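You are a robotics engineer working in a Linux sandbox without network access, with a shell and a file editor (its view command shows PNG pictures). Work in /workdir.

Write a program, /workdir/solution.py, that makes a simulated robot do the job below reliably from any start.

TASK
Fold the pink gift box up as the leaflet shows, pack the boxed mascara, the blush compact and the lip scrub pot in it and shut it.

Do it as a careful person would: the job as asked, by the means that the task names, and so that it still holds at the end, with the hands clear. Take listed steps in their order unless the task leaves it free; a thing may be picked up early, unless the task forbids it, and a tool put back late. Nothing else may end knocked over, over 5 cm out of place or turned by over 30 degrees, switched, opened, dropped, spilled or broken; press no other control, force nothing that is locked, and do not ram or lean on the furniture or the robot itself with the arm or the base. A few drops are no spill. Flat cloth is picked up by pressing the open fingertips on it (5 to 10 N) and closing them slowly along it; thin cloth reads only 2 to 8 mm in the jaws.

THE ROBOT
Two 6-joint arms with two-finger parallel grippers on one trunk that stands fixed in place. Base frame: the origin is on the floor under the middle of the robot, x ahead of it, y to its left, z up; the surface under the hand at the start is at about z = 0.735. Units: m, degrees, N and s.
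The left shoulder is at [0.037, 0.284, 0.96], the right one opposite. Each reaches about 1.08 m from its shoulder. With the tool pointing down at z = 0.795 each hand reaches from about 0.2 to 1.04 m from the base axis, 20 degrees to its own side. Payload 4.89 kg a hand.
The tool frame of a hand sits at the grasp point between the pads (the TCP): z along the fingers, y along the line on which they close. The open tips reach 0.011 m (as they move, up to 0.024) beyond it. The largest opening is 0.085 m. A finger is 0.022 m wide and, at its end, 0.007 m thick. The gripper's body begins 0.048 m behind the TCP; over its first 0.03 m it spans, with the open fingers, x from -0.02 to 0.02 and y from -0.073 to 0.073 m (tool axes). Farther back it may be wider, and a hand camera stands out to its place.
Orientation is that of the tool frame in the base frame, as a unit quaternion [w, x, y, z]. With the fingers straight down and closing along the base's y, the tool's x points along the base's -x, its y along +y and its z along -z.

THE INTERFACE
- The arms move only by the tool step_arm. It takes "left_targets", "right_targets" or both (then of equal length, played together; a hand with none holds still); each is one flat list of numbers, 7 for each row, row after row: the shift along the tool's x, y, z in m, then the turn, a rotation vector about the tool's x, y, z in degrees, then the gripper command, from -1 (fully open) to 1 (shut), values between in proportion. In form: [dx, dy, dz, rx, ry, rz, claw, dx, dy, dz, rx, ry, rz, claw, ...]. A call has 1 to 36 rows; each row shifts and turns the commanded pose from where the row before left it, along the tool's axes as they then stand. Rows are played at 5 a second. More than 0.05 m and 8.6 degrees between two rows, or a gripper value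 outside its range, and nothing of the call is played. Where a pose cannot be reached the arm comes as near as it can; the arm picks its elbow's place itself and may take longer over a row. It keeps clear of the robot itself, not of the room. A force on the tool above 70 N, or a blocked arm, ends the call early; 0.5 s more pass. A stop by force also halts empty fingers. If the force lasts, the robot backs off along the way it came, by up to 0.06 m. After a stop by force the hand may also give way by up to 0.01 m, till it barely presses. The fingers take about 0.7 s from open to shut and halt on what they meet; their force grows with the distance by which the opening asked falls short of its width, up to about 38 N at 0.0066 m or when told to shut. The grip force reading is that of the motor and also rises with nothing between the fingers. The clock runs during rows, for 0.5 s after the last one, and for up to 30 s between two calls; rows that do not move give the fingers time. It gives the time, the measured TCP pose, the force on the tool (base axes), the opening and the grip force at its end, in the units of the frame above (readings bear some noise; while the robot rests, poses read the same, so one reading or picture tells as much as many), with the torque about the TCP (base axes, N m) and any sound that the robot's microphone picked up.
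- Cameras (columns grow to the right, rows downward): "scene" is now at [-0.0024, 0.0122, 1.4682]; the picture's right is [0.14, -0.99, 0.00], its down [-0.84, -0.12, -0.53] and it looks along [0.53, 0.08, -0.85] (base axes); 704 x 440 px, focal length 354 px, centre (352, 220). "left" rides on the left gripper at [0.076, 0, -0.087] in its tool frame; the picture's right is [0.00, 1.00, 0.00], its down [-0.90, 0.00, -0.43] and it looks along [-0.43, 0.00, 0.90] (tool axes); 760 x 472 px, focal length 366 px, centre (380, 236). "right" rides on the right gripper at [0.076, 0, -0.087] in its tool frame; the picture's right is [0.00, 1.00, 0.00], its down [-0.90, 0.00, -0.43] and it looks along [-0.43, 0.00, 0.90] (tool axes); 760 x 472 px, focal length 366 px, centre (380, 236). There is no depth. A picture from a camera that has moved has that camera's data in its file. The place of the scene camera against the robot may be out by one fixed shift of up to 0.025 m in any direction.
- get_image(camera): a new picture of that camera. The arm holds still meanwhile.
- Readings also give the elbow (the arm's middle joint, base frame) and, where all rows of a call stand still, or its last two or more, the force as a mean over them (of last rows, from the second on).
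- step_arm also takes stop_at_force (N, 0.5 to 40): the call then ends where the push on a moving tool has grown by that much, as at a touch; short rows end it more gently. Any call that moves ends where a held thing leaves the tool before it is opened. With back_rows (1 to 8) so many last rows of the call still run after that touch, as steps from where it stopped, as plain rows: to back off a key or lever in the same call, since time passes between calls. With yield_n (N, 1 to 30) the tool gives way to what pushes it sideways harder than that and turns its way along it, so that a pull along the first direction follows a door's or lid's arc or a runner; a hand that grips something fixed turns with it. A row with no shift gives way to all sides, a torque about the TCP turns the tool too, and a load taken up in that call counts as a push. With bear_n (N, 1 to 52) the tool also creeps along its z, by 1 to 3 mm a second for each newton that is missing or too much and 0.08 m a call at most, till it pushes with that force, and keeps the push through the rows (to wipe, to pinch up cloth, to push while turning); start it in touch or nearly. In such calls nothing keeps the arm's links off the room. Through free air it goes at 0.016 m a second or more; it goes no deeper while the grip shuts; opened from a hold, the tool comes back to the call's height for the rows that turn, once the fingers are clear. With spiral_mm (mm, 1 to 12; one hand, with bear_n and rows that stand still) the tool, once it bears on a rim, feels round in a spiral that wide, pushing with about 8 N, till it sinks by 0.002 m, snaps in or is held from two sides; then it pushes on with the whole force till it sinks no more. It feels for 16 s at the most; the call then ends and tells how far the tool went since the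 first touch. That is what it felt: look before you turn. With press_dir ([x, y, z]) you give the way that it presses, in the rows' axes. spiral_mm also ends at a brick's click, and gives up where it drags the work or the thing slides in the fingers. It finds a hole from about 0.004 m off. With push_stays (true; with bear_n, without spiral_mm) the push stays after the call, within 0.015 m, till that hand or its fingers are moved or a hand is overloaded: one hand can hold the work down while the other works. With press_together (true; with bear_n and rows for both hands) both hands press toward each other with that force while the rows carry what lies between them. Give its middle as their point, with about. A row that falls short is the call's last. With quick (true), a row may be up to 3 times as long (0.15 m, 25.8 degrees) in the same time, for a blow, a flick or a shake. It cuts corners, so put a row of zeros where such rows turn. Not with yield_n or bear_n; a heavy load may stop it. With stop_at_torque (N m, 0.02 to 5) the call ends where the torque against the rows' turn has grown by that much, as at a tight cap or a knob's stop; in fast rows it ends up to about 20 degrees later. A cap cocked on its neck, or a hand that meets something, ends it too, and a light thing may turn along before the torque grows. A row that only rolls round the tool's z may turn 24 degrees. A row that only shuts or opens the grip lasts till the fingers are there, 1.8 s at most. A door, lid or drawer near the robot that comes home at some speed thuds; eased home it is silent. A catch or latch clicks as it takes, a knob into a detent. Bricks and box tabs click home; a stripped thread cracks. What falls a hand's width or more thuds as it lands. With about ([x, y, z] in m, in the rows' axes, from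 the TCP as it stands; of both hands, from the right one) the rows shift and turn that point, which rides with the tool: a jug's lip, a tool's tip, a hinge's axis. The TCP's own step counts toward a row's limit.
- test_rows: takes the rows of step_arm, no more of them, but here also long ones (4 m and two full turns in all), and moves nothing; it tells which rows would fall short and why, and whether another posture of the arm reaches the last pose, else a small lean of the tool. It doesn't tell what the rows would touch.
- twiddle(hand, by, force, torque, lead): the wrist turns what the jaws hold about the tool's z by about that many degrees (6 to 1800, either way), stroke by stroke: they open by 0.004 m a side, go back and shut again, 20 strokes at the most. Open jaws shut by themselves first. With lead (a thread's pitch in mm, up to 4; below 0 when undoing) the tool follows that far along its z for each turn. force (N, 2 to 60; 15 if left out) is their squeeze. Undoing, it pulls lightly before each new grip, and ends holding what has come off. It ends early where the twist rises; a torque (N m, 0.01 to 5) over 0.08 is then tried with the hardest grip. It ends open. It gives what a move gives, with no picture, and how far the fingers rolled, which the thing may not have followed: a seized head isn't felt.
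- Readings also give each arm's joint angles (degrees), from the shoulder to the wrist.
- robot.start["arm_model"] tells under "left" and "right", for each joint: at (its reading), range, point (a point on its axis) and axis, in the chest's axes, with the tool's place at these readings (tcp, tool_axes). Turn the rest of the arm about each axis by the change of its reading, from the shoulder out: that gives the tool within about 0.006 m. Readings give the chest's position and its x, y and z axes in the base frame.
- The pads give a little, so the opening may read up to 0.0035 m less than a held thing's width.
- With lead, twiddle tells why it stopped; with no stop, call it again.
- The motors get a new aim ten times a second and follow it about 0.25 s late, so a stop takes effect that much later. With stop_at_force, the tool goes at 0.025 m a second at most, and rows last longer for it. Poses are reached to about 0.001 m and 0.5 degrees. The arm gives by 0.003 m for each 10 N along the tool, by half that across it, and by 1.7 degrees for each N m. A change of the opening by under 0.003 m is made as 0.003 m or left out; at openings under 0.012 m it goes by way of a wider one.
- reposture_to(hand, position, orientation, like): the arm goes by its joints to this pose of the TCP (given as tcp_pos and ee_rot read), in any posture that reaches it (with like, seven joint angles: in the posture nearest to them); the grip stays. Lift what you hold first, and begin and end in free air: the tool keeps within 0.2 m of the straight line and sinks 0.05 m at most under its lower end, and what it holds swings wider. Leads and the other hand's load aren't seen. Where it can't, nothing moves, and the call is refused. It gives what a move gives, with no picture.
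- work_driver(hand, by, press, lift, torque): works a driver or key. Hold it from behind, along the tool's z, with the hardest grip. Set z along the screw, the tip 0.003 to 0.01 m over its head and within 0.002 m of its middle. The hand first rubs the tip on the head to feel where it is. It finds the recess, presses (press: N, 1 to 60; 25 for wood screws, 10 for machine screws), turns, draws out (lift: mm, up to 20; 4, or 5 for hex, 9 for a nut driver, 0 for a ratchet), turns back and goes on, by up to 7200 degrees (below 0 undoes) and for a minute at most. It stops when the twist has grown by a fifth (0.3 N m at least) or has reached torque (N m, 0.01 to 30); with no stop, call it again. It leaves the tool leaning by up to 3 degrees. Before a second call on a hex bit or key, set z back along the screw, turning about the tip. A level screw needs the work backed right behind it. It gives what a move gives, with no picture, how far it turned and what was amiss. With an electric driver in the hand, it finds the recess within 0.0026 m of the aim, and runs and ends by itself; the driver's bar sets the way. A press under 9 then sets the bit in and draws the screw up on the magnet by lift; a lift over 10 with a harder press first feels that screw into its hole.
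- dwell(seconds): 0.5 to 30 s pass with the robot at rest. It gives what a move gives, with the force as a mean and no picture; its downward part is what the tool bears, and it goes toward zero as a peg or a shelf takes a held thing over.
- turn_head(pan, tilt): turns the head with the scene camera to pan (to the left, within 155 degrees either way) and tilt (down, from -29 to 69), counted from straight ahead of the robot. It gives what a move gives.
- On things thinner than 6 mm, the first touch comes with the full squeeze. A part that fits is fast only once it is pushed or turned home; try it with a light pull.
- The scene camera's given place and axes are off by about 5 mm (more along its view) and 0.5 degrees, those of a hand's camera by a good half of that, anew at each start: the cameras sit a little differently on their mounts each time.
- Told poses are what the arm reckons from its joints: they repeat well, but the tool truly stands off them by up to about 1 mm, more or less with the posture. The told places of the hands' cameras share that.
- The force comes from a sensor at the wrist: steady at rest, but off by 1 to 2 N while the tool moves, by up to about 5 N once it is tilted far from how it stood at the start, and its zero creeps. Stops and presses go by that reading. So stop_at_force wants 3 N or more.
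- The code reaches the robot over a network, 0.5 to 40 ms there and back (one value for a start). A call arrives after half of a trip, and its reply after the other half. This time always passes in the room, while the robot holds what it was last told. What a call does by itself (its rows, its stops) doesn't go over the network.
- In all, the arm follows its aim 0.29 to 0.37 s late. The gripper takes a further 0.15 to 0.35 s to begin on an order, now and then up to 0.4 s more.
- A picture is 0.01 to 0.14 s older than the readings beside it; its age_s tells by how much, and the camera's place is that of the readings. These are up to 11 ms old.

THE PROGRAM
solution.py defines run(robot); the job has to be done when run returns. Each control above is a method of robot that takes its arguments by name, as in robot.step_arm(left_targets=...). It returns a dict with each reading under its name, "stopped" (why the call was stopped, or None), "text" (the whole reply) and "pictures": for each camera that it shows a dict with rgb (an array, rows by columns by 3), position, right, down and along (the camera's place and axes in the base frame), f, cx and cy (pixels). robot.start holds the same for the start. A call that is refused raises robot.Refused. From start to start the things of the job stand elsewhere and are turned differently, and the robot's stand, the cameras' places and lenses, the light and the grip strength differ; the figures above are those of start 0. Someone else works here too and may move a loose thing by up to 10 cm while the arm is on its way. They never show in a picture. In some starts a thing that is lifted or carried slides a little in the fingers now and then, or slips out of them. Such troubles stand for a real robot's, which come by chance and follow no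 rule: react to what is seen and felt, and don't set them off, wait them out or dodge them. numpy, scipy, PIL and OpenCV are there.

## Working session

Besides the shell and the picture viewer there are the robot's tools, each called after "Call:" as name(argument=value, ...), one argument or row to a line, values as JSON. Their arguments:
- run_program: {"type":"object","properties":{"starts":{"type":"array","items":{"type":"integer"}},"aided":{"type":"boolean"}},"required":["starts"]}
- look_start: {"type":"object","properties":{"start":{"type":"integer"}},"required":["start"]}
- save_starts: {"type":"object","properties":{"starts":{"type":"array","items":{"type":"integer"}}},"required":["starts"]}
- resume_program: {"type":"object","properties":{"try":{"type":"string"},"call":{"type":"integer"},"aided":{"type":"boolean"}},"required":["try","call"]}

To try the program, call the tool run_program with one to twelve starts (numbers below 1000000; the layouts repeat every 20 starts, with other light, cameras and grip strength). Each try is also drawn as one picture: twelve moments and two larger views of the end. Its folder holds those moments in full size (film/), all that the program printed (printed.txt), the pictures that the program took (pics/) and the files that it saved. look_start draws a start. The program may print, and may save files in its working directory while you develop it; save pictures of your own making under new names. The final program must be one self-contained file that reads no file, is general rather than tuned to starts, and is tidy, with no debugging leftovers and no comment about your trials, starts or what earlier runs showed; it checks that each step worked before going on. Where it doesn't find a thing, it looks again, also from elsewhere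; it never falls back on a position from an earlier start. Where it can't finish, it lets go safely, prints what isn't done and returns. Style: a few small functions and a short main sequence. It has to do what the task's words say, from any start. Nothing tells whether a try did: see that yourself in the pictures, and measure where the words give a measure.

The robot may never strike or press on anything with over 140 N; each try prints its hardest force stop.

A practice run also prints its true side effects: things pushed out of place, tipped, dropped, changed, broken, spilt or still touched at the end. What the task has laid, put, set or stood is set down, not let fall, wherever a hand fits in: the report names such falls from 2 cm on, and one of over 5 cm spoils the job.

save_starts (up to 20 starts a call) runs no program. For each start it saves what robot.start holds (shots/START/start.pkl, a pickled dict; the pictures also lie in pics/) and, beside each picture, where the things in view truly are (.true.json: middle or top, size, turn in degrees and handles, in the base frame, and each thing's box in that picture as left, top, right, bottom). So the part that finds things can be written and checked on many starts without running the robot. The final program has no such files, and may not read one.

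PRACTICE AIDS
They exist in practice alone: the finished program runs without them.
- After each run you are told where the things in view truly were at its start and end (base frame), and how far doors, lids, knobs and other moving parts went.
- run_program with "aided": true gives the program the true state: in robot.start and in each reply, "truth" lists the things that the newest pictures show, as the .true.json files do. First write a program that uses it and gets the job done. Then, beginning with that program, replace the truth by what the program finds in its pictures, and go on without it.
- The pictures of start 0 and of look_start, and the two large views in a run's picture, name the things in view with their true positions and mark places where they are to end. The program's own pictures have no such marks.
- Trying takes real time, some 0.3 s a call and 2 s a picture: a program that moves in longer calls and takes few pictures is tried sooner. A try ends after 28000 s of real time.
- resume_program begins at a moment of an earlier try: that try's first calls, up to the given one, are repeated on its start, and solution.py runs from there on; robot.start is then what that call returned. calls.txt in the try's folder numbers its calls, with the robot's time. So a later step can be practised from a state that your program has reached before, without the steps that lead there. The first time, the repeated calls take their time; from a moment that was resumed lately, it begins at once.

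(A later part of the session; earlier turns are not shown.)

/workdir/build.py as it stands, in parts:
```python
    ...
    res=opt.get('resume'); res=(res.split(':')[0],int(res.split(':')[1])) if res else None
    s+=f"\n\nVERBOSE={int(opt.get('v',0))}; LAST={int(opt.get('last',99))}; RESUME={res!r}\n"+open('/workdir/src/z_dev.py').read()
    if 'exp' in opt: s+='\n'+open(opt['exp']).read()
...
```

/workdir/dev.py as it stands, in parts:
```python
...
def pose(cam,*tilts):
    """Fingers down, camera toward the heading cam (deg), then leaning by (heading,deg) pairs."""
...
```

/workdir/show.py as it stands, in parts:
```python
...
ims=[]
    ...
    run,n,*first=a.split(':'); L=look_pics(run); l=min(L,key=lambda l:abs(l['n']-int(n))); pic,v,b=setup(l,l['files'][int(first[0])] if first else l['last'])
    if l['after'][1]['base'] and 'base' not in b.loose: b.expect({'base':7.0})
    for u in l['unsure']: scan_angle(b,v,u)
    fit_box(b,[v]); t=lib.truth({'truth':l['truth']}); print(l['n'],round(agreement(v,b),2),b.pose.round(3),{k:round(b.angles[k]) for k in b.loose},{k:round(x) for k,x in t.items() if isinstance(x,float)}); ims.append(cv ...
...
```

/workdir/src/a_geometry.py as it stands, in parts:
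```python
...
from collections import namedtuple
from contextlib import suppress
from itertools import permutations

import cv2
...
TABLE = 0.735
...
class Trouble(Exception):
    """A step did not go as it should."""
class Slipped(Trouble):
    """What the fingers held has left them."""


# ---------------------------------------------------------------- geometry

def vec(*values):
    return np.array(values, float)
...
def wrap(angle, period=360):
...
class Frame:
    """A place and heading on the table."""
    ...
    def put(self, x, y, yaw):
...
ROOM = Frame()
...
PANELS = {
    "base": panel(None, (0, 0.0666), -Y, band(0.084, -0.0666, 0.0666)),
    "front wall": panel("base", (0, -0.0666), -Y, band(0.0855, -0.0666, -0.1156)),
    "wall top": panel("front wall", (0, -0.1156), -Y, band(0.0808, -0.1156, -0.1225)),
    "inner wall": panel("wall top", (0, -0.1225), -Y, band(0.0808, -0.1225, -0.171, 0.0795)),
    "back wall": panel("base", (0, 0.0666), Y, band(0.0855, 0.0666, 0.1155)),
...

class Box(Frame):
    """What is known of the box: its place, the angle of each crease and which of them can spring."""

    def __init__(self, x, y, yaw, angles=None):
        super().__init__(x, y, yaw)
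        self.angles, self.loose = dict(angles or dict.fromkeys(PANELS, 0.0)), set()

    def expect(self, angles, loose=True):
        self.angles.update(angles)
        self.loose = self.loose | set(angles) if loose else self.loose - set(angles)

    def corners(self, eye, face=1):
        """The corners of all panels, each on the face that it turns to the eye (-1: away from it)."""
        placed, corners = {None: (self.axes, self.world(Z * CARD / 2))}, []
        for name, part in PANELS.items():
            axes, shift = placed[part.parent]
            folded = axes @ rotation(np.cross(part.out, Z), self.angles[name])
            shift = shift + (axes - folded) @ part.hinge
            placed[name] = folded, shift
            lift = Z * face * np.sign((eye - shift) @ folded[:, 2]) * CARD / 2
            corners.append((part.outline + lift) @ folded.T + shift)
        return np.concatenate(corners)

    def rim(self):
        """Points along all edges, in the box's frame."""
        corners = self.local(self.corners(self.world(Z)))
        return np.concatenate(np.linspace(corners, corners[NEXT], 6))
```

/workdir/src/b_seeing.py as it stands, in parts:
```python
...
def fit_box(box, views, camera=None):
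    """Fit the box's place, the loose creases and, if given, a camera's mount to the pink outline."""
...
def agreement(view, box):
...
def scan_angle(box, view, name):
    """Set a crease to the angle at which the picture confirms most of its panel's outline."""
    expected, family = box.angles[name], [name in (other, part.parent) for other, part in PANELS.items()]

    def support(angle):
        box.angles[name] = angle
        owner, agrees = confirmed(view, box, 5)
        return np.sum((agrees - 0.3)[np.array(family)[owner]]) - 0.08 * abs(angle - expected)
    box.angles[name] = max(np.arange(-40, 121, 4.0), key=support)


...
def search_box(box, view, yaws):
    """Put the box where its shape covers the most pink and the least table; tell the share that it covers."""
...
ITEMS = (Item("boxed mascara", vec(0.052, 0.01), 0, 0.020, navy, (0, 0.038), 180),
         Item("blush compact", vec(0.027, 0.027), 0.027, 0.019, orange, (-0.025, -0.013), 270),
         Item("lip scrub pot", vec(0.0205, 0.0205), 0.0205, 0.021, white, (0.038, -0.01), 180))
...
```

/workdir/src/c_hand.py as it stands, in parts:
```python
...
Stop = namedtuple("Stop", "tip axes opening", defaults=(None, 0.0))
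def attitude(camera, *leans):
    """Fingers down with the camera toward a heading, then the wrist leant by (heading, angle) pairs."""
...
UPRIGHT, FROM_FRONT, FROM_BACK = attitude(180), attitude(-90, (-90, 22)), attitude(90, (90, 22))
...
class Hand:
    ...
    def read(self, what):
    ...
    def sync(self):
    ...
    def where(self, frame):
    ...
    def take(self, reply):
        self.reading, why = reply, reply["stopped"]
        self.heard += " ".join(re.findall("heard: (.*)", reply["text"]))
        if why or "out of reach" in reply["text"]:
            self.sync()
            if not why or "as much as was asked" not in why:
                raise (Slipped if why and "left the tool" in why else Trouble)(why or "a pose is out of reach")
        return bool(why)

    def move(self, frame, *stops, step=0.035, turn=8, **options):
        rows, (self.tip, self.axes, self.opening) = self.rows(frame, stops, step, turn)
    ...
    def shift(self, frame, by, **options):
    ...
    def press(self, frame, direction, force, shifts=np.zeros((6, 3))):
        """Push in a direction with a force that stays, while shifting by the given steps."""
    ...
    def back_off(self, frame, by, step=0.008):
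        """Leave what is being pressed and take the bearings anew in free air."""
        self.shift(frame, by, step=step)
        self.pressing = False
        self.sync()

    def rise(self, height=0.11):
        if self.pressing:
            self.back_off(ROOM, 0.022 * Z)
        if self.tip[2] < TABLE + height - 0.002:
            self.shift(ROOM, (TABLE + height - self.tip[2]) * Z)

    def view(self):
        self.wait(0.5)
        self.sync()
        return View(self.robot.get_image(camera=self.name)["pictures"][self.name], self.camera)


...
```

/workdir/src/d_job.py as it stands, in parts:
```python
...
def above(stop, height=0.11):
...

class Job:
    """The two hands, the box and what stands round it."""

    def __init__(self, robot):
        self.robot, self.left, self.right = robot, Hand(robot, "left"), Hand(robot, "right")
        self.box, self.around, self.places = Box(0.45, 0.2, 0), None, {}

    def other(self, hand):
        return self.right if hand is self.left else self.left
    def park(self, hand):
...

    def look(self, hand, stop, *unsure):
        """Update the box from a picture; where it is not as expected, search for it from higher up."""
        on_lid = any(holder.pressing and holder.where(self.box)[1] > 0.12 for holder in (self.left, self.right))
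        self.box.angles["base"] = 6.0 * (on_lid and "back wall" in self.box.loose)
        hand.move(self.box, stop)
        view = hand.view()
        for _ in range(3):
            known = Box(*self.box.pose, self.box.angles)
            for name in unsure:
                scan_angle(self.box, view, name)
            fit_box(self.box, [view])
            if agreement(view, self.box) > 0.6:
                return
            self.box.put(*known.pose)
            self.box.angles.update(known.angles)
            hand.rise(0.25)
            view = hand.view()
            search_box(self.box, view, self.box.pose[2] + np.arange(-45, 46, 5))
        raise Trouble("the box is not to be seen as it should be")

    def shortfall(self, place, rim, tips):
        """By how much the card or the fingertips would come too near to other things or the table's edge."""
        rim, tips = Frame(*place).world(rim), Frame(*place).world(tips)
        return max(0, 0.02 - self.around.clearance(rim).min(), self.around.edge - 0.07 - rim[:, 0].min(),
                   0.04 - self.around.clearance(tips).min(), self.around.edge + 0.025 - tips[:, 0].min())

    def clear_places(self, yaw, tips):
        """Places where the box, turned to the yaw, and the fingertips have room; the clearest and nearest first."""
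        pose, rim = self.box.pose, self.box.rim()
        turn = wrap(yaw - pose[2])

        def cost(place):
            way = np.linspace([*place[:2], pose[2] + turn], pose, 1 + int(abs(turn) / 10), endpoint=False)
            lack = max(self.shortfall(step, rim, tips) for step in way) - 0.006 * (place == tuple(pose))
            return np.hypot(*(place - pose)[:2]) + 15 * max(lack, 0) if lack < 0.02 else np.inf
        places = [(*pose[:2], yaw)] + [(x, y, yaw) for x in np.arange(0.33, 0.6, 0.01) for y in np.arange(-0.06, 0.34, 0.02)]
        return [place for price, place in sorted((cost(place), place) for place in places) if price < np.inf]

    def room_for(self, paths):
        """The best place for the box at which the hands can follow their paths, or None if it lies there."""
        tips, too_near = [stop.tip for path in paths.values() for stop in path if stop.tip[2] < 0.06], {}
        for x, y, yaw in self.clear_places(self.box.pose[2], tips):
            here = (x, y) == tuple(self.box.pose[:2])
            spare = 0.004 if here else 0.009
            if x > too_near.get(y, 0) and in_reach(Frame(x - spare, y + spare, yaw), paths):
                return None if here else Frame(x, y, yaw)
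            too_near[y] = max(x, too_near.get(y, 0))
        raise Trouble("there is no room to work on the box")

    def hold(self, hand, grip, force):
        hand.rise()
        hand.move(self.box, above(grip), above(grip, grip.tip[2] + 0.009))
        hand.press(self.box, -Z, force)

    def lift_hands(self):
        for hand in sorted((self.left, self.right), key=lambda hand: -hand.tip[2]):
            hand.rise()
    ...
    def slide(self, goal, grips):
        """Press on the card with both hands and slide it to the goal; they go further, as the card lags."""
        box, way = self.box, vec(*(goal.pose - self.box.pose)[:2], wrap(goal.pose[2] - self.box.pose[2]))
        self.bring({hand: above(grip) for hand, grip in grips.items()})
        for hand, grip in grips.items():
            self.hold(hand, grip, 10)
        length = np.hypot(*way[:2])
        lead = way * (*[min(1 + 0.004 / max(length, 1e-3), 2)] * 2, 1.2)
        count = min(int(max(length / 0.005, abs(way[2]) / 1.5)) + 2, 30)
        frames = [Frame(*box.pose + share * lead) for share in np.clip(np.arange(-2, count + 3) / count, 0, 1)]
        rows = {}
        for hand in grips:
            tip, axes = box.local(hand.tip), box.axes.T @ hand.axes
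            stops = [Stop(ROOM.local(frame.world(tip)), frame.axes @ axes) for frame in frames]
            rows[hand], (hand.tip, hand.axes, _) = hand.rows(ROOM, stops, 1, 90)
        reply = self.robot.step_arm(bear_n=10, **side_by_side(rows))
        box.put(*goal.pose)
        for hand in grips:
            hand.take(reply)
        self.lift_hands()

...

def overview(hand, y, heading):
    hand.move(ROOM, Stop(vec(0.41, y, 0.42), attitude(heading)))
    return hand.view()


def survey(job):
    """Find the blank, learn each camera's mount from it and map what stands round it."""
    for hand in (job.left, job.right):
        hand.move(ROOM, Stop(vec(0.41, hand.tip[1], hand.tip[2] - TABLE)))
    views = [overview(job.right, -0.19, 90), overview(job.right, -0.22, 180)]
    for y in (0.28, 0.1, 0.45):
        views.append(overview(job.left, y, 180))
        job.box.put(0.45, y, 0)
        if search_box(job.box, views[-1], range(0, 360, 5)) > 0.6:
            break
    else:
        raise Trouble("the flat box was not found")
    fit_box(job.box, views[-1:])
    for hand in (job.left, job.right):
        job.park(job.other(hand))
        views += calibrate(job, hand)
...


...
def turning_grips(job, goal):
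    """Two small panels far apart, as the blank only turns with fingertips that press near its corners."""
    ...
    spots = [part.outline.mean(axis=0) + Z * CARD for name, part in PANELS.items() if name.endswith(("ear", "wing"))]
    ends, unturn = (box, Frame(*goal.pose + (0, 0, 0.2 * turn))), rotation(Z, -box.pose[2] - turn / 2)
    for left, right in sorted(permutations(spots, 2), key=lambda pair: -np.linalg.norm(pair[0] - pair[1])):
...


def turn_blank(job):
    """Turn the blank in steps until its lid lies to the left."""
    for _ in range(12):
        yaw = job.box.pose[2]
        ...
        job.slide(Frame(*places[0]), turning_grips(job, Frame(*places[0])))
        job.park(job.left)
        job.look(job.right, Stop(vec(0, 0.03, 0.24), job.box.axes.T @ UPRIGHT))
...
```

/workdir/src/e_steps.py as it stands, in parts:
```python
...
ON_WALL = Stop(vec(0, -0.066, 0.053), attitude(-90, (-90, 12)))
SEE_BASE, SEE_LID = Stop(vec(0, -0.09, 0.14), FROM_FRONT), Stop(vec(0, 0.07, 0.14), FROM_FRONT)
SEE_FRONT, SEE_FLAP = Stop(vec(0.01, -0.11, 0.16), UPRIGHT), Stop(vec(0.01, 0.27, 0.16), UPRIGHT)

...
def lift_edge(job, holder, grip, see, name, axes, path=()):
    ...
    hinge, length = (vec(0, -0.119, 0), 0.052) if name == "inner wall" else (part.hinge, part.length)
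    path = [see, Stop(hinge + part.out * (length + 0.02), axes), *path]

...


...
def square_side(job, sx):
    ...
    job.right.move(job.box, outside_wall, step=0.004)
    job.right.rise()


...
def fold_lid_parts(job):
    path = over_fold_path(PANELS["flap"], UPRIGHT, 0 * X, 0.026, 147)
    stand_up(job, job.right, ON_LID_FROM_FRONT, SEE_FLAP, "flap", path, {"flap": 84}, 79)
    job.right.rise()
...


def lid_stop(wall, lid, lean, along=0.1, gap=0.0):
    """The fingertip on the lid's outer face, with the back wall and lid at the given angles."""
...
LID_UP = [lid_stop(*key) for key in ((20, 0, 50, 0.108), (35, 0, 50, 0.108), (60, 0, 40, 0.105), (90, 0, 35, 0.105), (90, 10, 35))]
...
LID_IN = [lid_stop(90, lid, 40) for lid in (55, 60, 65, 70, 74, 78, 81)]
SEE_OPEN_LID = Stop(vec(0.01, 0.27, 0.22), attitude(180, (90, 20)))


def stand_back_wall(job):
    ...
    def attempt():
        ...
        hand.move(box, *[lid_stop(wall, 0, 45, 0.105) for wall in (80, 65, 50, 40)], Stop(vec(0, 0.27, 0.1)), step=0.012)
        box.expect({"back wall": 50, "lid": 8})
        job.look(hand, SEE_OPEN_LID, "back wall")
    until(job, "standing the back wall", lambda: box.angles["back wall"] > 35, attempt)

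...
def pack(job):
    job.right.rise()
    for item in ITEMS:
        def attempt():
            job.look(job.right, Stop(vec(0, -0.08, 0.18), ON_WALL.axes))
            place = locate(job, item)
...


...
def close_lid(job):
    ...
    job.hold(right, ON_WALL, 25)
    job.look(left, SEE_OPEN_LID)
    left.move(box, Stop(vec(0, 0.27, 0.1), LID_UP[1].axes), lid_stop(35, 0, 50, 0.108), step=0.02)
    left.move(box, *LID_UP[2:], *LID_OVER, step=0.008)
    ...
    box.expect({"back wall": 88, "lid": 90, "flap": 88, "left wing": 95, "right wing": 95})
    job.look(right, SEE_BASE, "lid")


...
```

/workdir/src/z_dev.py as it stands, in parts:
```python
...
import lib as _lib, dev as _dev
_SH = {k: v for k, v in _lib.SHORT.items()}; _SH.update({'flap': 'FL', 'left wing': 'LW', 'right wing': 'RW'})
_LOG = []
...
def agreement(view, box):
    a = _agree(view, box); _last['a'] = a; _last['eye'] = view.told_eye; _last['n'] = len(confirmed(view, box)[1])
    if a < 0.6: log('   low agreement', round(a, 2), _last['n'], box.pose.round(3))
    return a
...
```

View /workdir/v/a.png

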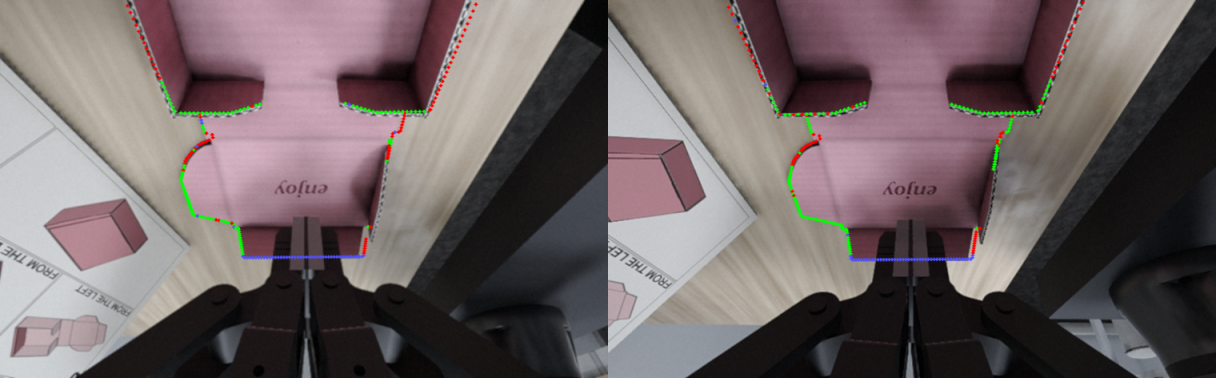

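```bash
cd /workdir; python - <<'EOF'
def edit(p, *pairs):
    s=open(p).read()
    for a,b in pairs:
        if isinstance(a,tuple):
            i=s.index(a[0]); j=s.index(a[1],i) if a[1] else len(s); s=s[:i]+b+s[j:]
        else:
            assert s.count(a)==1,(p,a,s.count(a)); s=s.replace(a,b)
    open(p,'w').write(s)
open('/workdir/ed.py','w').write('''def edit(p, *pairs):
    p='/workdir/src/'+p; s=open(p).read()
    for a,b in pairs:
        if isinstance(a,tuple):
            i=s.index(a[0]); j=s.index(a[1],i) if a[1] else len(s); s=s[:i]+b+s[j:]
        else:
            assert s.count(a)==1,(p,a,s.count(a)); s=s.replace(a,b)
    open(p,'w').write(s)
''')
edit('src/a_geometry.py',
 ('''    """What the fingers held has left them."""
''','''    """What the fingers held has left them."""


class OutOfReach(Trouble):
    """An arm came only as near to a pose as it could."""
'''),
 ('''class Box(Frame):''','''def hangs_on(name, root):
    return name is not None and (name == root or hangs_on(PANELS[name].parent, root))


class Box(Frame):'''))
edit('src/b_seeing.py',
 ("[name in (other, part.parent) for other, part in PANELS.items()]","np.array([hangs_on(other, name) for other in PANELS])"),
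 ("np.array(family)[owner]","family[owner]"),("np.arange(-40, 121, 4.0)","np.arange(-40, 121, 2.5)"),
 ("confirms most of its panel's outline","confirms most of the outline that hangs on it"))
edit('src/c_hand.py',
 (('        if why or "out of reach"','        return bool(why)'),'''        if why or "out of reach" in reply["text"]:
            self.sync()
        if "out of reach" in reply["text"]:
            raise OutOfReach("a pose is out of reach")
        if why and "as much as was asked" not in why:
            raise (Slipped if "left the tool" in why else Trouble)(why)
'''),
 (('    def rise(','    def view'),'''    def rise(self, height=0.11):
        with suppress(OutOfReach):
            if self.pressing:
                self.back_off(ROOM, 0.022 * Z)
            if self.tip[2] < TABLE + height - 0.002:
                self.shift(ROOM, (TABLE + height - self.tip[2]) * Z)

'''),
 ('''        self.shift(frame, by, step=step)
        self.pressing = False
''','''        self.pressing = False
        self.shift(frame, by, step=step)
'''),
 ('''    return all(number == "1" for number in re.findall(r"row (\\d+):", text))''','''    return set(re.findall(r"\\d+", " ".join(re.findall(r"fall short: row ([\\d, ]+)", text)))) <= {"1"}'''))
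edit('src/d_job.py',
 (('    def look(','    def shortfall'),'''    def recognise(self, view, unsure):
        """Update the box from a picture, if the two agree well enough."""
        box = deepcopy(self.box)
        for name in unsure:
            scan_angle(box, view, name)
        fit_box(box, [view])
        if agreement(view, box) < 0.58:
            return False
        self.box.put(*box.pose)
        self.box.angles.update(box.angles)
        return True

    def look(self, hand, stop, *unsure):
        """Update the box from the stop or from higher up; where it is not as expected, search the table for it."""
        box, other = self.box, self.other(hand)
        for searches_left in (2, 1, 0):
            rocked = other.pressing and other.where(box)[1] > 0.12 and "back wall" in box.loose
            box.expect({"base": 6.0 * rocked}, rocked)
            for place in (stop, above(stop, 0.25)):
                hand.move(box, place)
                if self.recognise(hand.view(), unsure):
                    return
            if searches_left:
                self.park(other)
                search_box(box, overview(hand, box.pose[1], 180), box.pose[2] + np.arange(-45, 46, 5))
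        raise Trouble("the box is not to be seen as it should be")

'''),
 ('self.around.edge - 0.07','self.around.edge - 0.1'),
 (('        pose, rim = self.box.pose, self.box.rim()','            return np.hypot'),'''        pose, rim = self.box.pose, self.box.rim()
        yaws = np.linspace(pose[2], pose[2] + wrap(yaw - pose[2]), 1 + int(np.ceil(abs(wrap(yaw - pose[2])) / 10)))

        def cost(place):
            lack = max(self.shortfall((*place, turned), rim, tips) for turned in yaws) - 0.006 * (place == tuple(pose[:2]))
'''),
 ('np.hypot(*(place - pose)[:2])','np.hypot(*place - pose[:2])'),
 ('places = [(*pose[:2], yaw)] + [(x, y, yaw) for','places = [tuple(pose[:2])] + [(x, y) for'),
 ('"""Places where the box, turned to the yaw, and the fingertips have room; the clearest and nearest first."""','"""Places with room for the fingertips and for the box to turn to the yaw; the clearest and nearest first."""'),
 ('''        for x, y, yaw in self.clear_places(self.box.pose[2], tips):''','''        yaw = self.box.pose[2]
        for x, y in self.clear_places(yaw, tips):'''),
 ('''        hand.press(self.box, -Z, force)
''','''        hand.press(self.box, -Z, force)
        if hand.where(self.box)[2] < grip.tip[2] - 0.008:
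            raise Trouble("the box is not under the fingertip")
'''),
 ("lead = way * (*[min(1 + 0.004 / max(length, 1e-3), 2)] * 2, 1.2)","lead = way * (*[1.1 + 0.003 / max(length, 0.003)] * 2, 1.1)"),
 (('def overview','def survey'),''),
 ('''class Job:''','''def overview(hand, y, heading):
    """A picture from high up, taken in front of the shelf that hangs over the table."""
    low = Stop(vec(0.41, y, 0.25), attitude(heading))
    hand.move(ROOM, low, above(low, 0.42))
    view = hand.view()
    hand.move(ROOM, low)
    return view


class Job:'''),
 ('0.2 * turn','0.1 * turn'),
 (('    for _ in range(12):','        job.park(job.left)'),'''    for _ in range(20):
        yaw = wrap(job.box.pose[2] - 80) + 80
        if abs(yaw) < 3:
            return
        turned = yaw - np.clip(yaw, -26, 26)
        places = job.clear_places(turned, [0 * X])
        if not places:
            raise Trouble("there is no room to turn the blank")
        goal = Frame(*places[0], turned if places[0] == tuple(job.box.pose[:2]) else yaw)
        job.slide(goal, turning_grips(job, goal))
'''))
edit('src/a_geometry.py',('from contextlib import suppress\n','from contextlib import suppress\nfrom copy import deepcopy\n'))
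edit('src/e_steps.py',
 ("SEE_FRONT, SEE_FLAP = Stop(vec(0.01, -0.11, 0.16), UPRIGHT), Stop(vec(0.01, 0.27, 0.16), UPRIGHT)","SEE_FRONT, SEE_FLAP = Stop(vec(0.01, -0.11, 0.16), UPRIGHT), Stop(vec(0.02, 0.3, 0.16), attitude(180, (90, 20)))\nSEE_BOX = Stop(vec(0.02, 0.04, 0.22), UPRIGHT)"),
 ("    path = [see, Stop(hinge + part.out * (length + 0.02), axes), *path]","    beside = Stop(hinge + part.out * (length + 0.015), axes)\n    path = [see, above(beside), beside, *path]"),
 ("{\"flap\": 84}, 79)","{\"flap\": 84}, 77)"),
 ("SEE_OPEN_LID = Stop(vec(0.01, 0.27, 0.22), attitude(180, (90, 20)))\n",""),
 ('''        box.expect({"back wall": 50, "lid": 8})
        job.look(hand, SEE_OPEN_LID, "back wall")
''','''        job.park(hand)
        job.right.rise(0.2)
        box.expect({"back wall": 45, "lid": 1})
        job.look(job.right, SEE_BOX, "back wall")
'''),
 ('''    job.look(left, SEE_OPEN_LID)
    left.move(box, Stop(vec(0, 0.27, 0.1), LID_UP[1].axes), lid_stop(35, 0, 50, 0.108), step=0.02)''','''    left.move(box, Stop(vec(0, 0.27, 0.22), LID_UP[1].axes))
    left.move(box, Stop(vec(0, 0.27, 0.1)), lid_stop(35, 0, 50, 0.108), step=0.02)'''),
 ("job.look(job.right, Stop(vec(0, -0.08, 0.18), ON_WALL.axes))","job.look(job.right, SEE_BOX)"),
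 ('''    job.look(right, SEE_BASE, "lid")''','''    right.rise(0.2)
    job.look(right, SEE_BOX, "lid")'''),
 ("    job.right.rise()\n    for item in ITEMS:","    for item in ITEMS:"))
s=open('reg.py').read().replace("    if l['after'][1]['base'] and 'base' not in b.loose: b.expect({'base':7.0})\n","    b.expect({'base':6.0*bool(l['after'][1]['base'])},bool(l['after'][1]['base']))\n"); open('reg.py','w').write(s)
s=open('show.py').read().replace("    if l['after'][1]['base'] and 'base' not in b.loose: b.expect({'base':7.0})\n","    b.expect({'base':6.0*bool(l['after'][1]['base'])},bool(l['after'][1]['base']))\n"); open('show.py','w').write(s)
edit('src/z_dev.py',("if a < 0.6:","if a < 0.58:"),("_SH.update({'flap'","_SH.update({'base': 'B', 'flap'"))
EOF
python reg.py 058_start3 058_start7 058_start8 058_start17 058_start0; grep -h "fall short" runs/*/log.txt | cut -c1-600 | head -3
```

```text
249 agree pct [0.5  0.79 0.85 0.94] rms [1.06 1.22 0.18] max [2.2 3.1 0.5]
BW -1.0+-1.3; FL -1.4+-2.5; FW 0.2+-0.5; IW -3.8+-1.6; LBE -0.1+-3.4; LFE -0.8+-4.8; LID 0.7+-2.1; LS 0.2+-1.1; LW -0.8+-1.6; RBE -3.4+-6.9; RFE -0.7+-0.4; RS 0.0+-0.4; RW -1.4+-1.6; WT 3.5+-1.8; 
[('8', 357, 'l', 0.5), ('8', 360, 'l', 0.59)]
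 left hand would fall short: row 1, 2, 3 (row 1: the arm would meet the robot's body; short by 0.012 m and 4.0 degrees; no clear posture reaches the last pose from here; it does with the tool turned by [-3.0, 14.0, -6.0] degrees about the base axes)
```

```bash
cd /workdir; wc -l src/*.py
```

```text
  170 src/a_geometry.py
  259 src/b_seeing.py
  137 src/c_hand.py
  213 src/d_job.py
  433 src/e_steps.py
   89 src/z_dev.py
 1301 total
```

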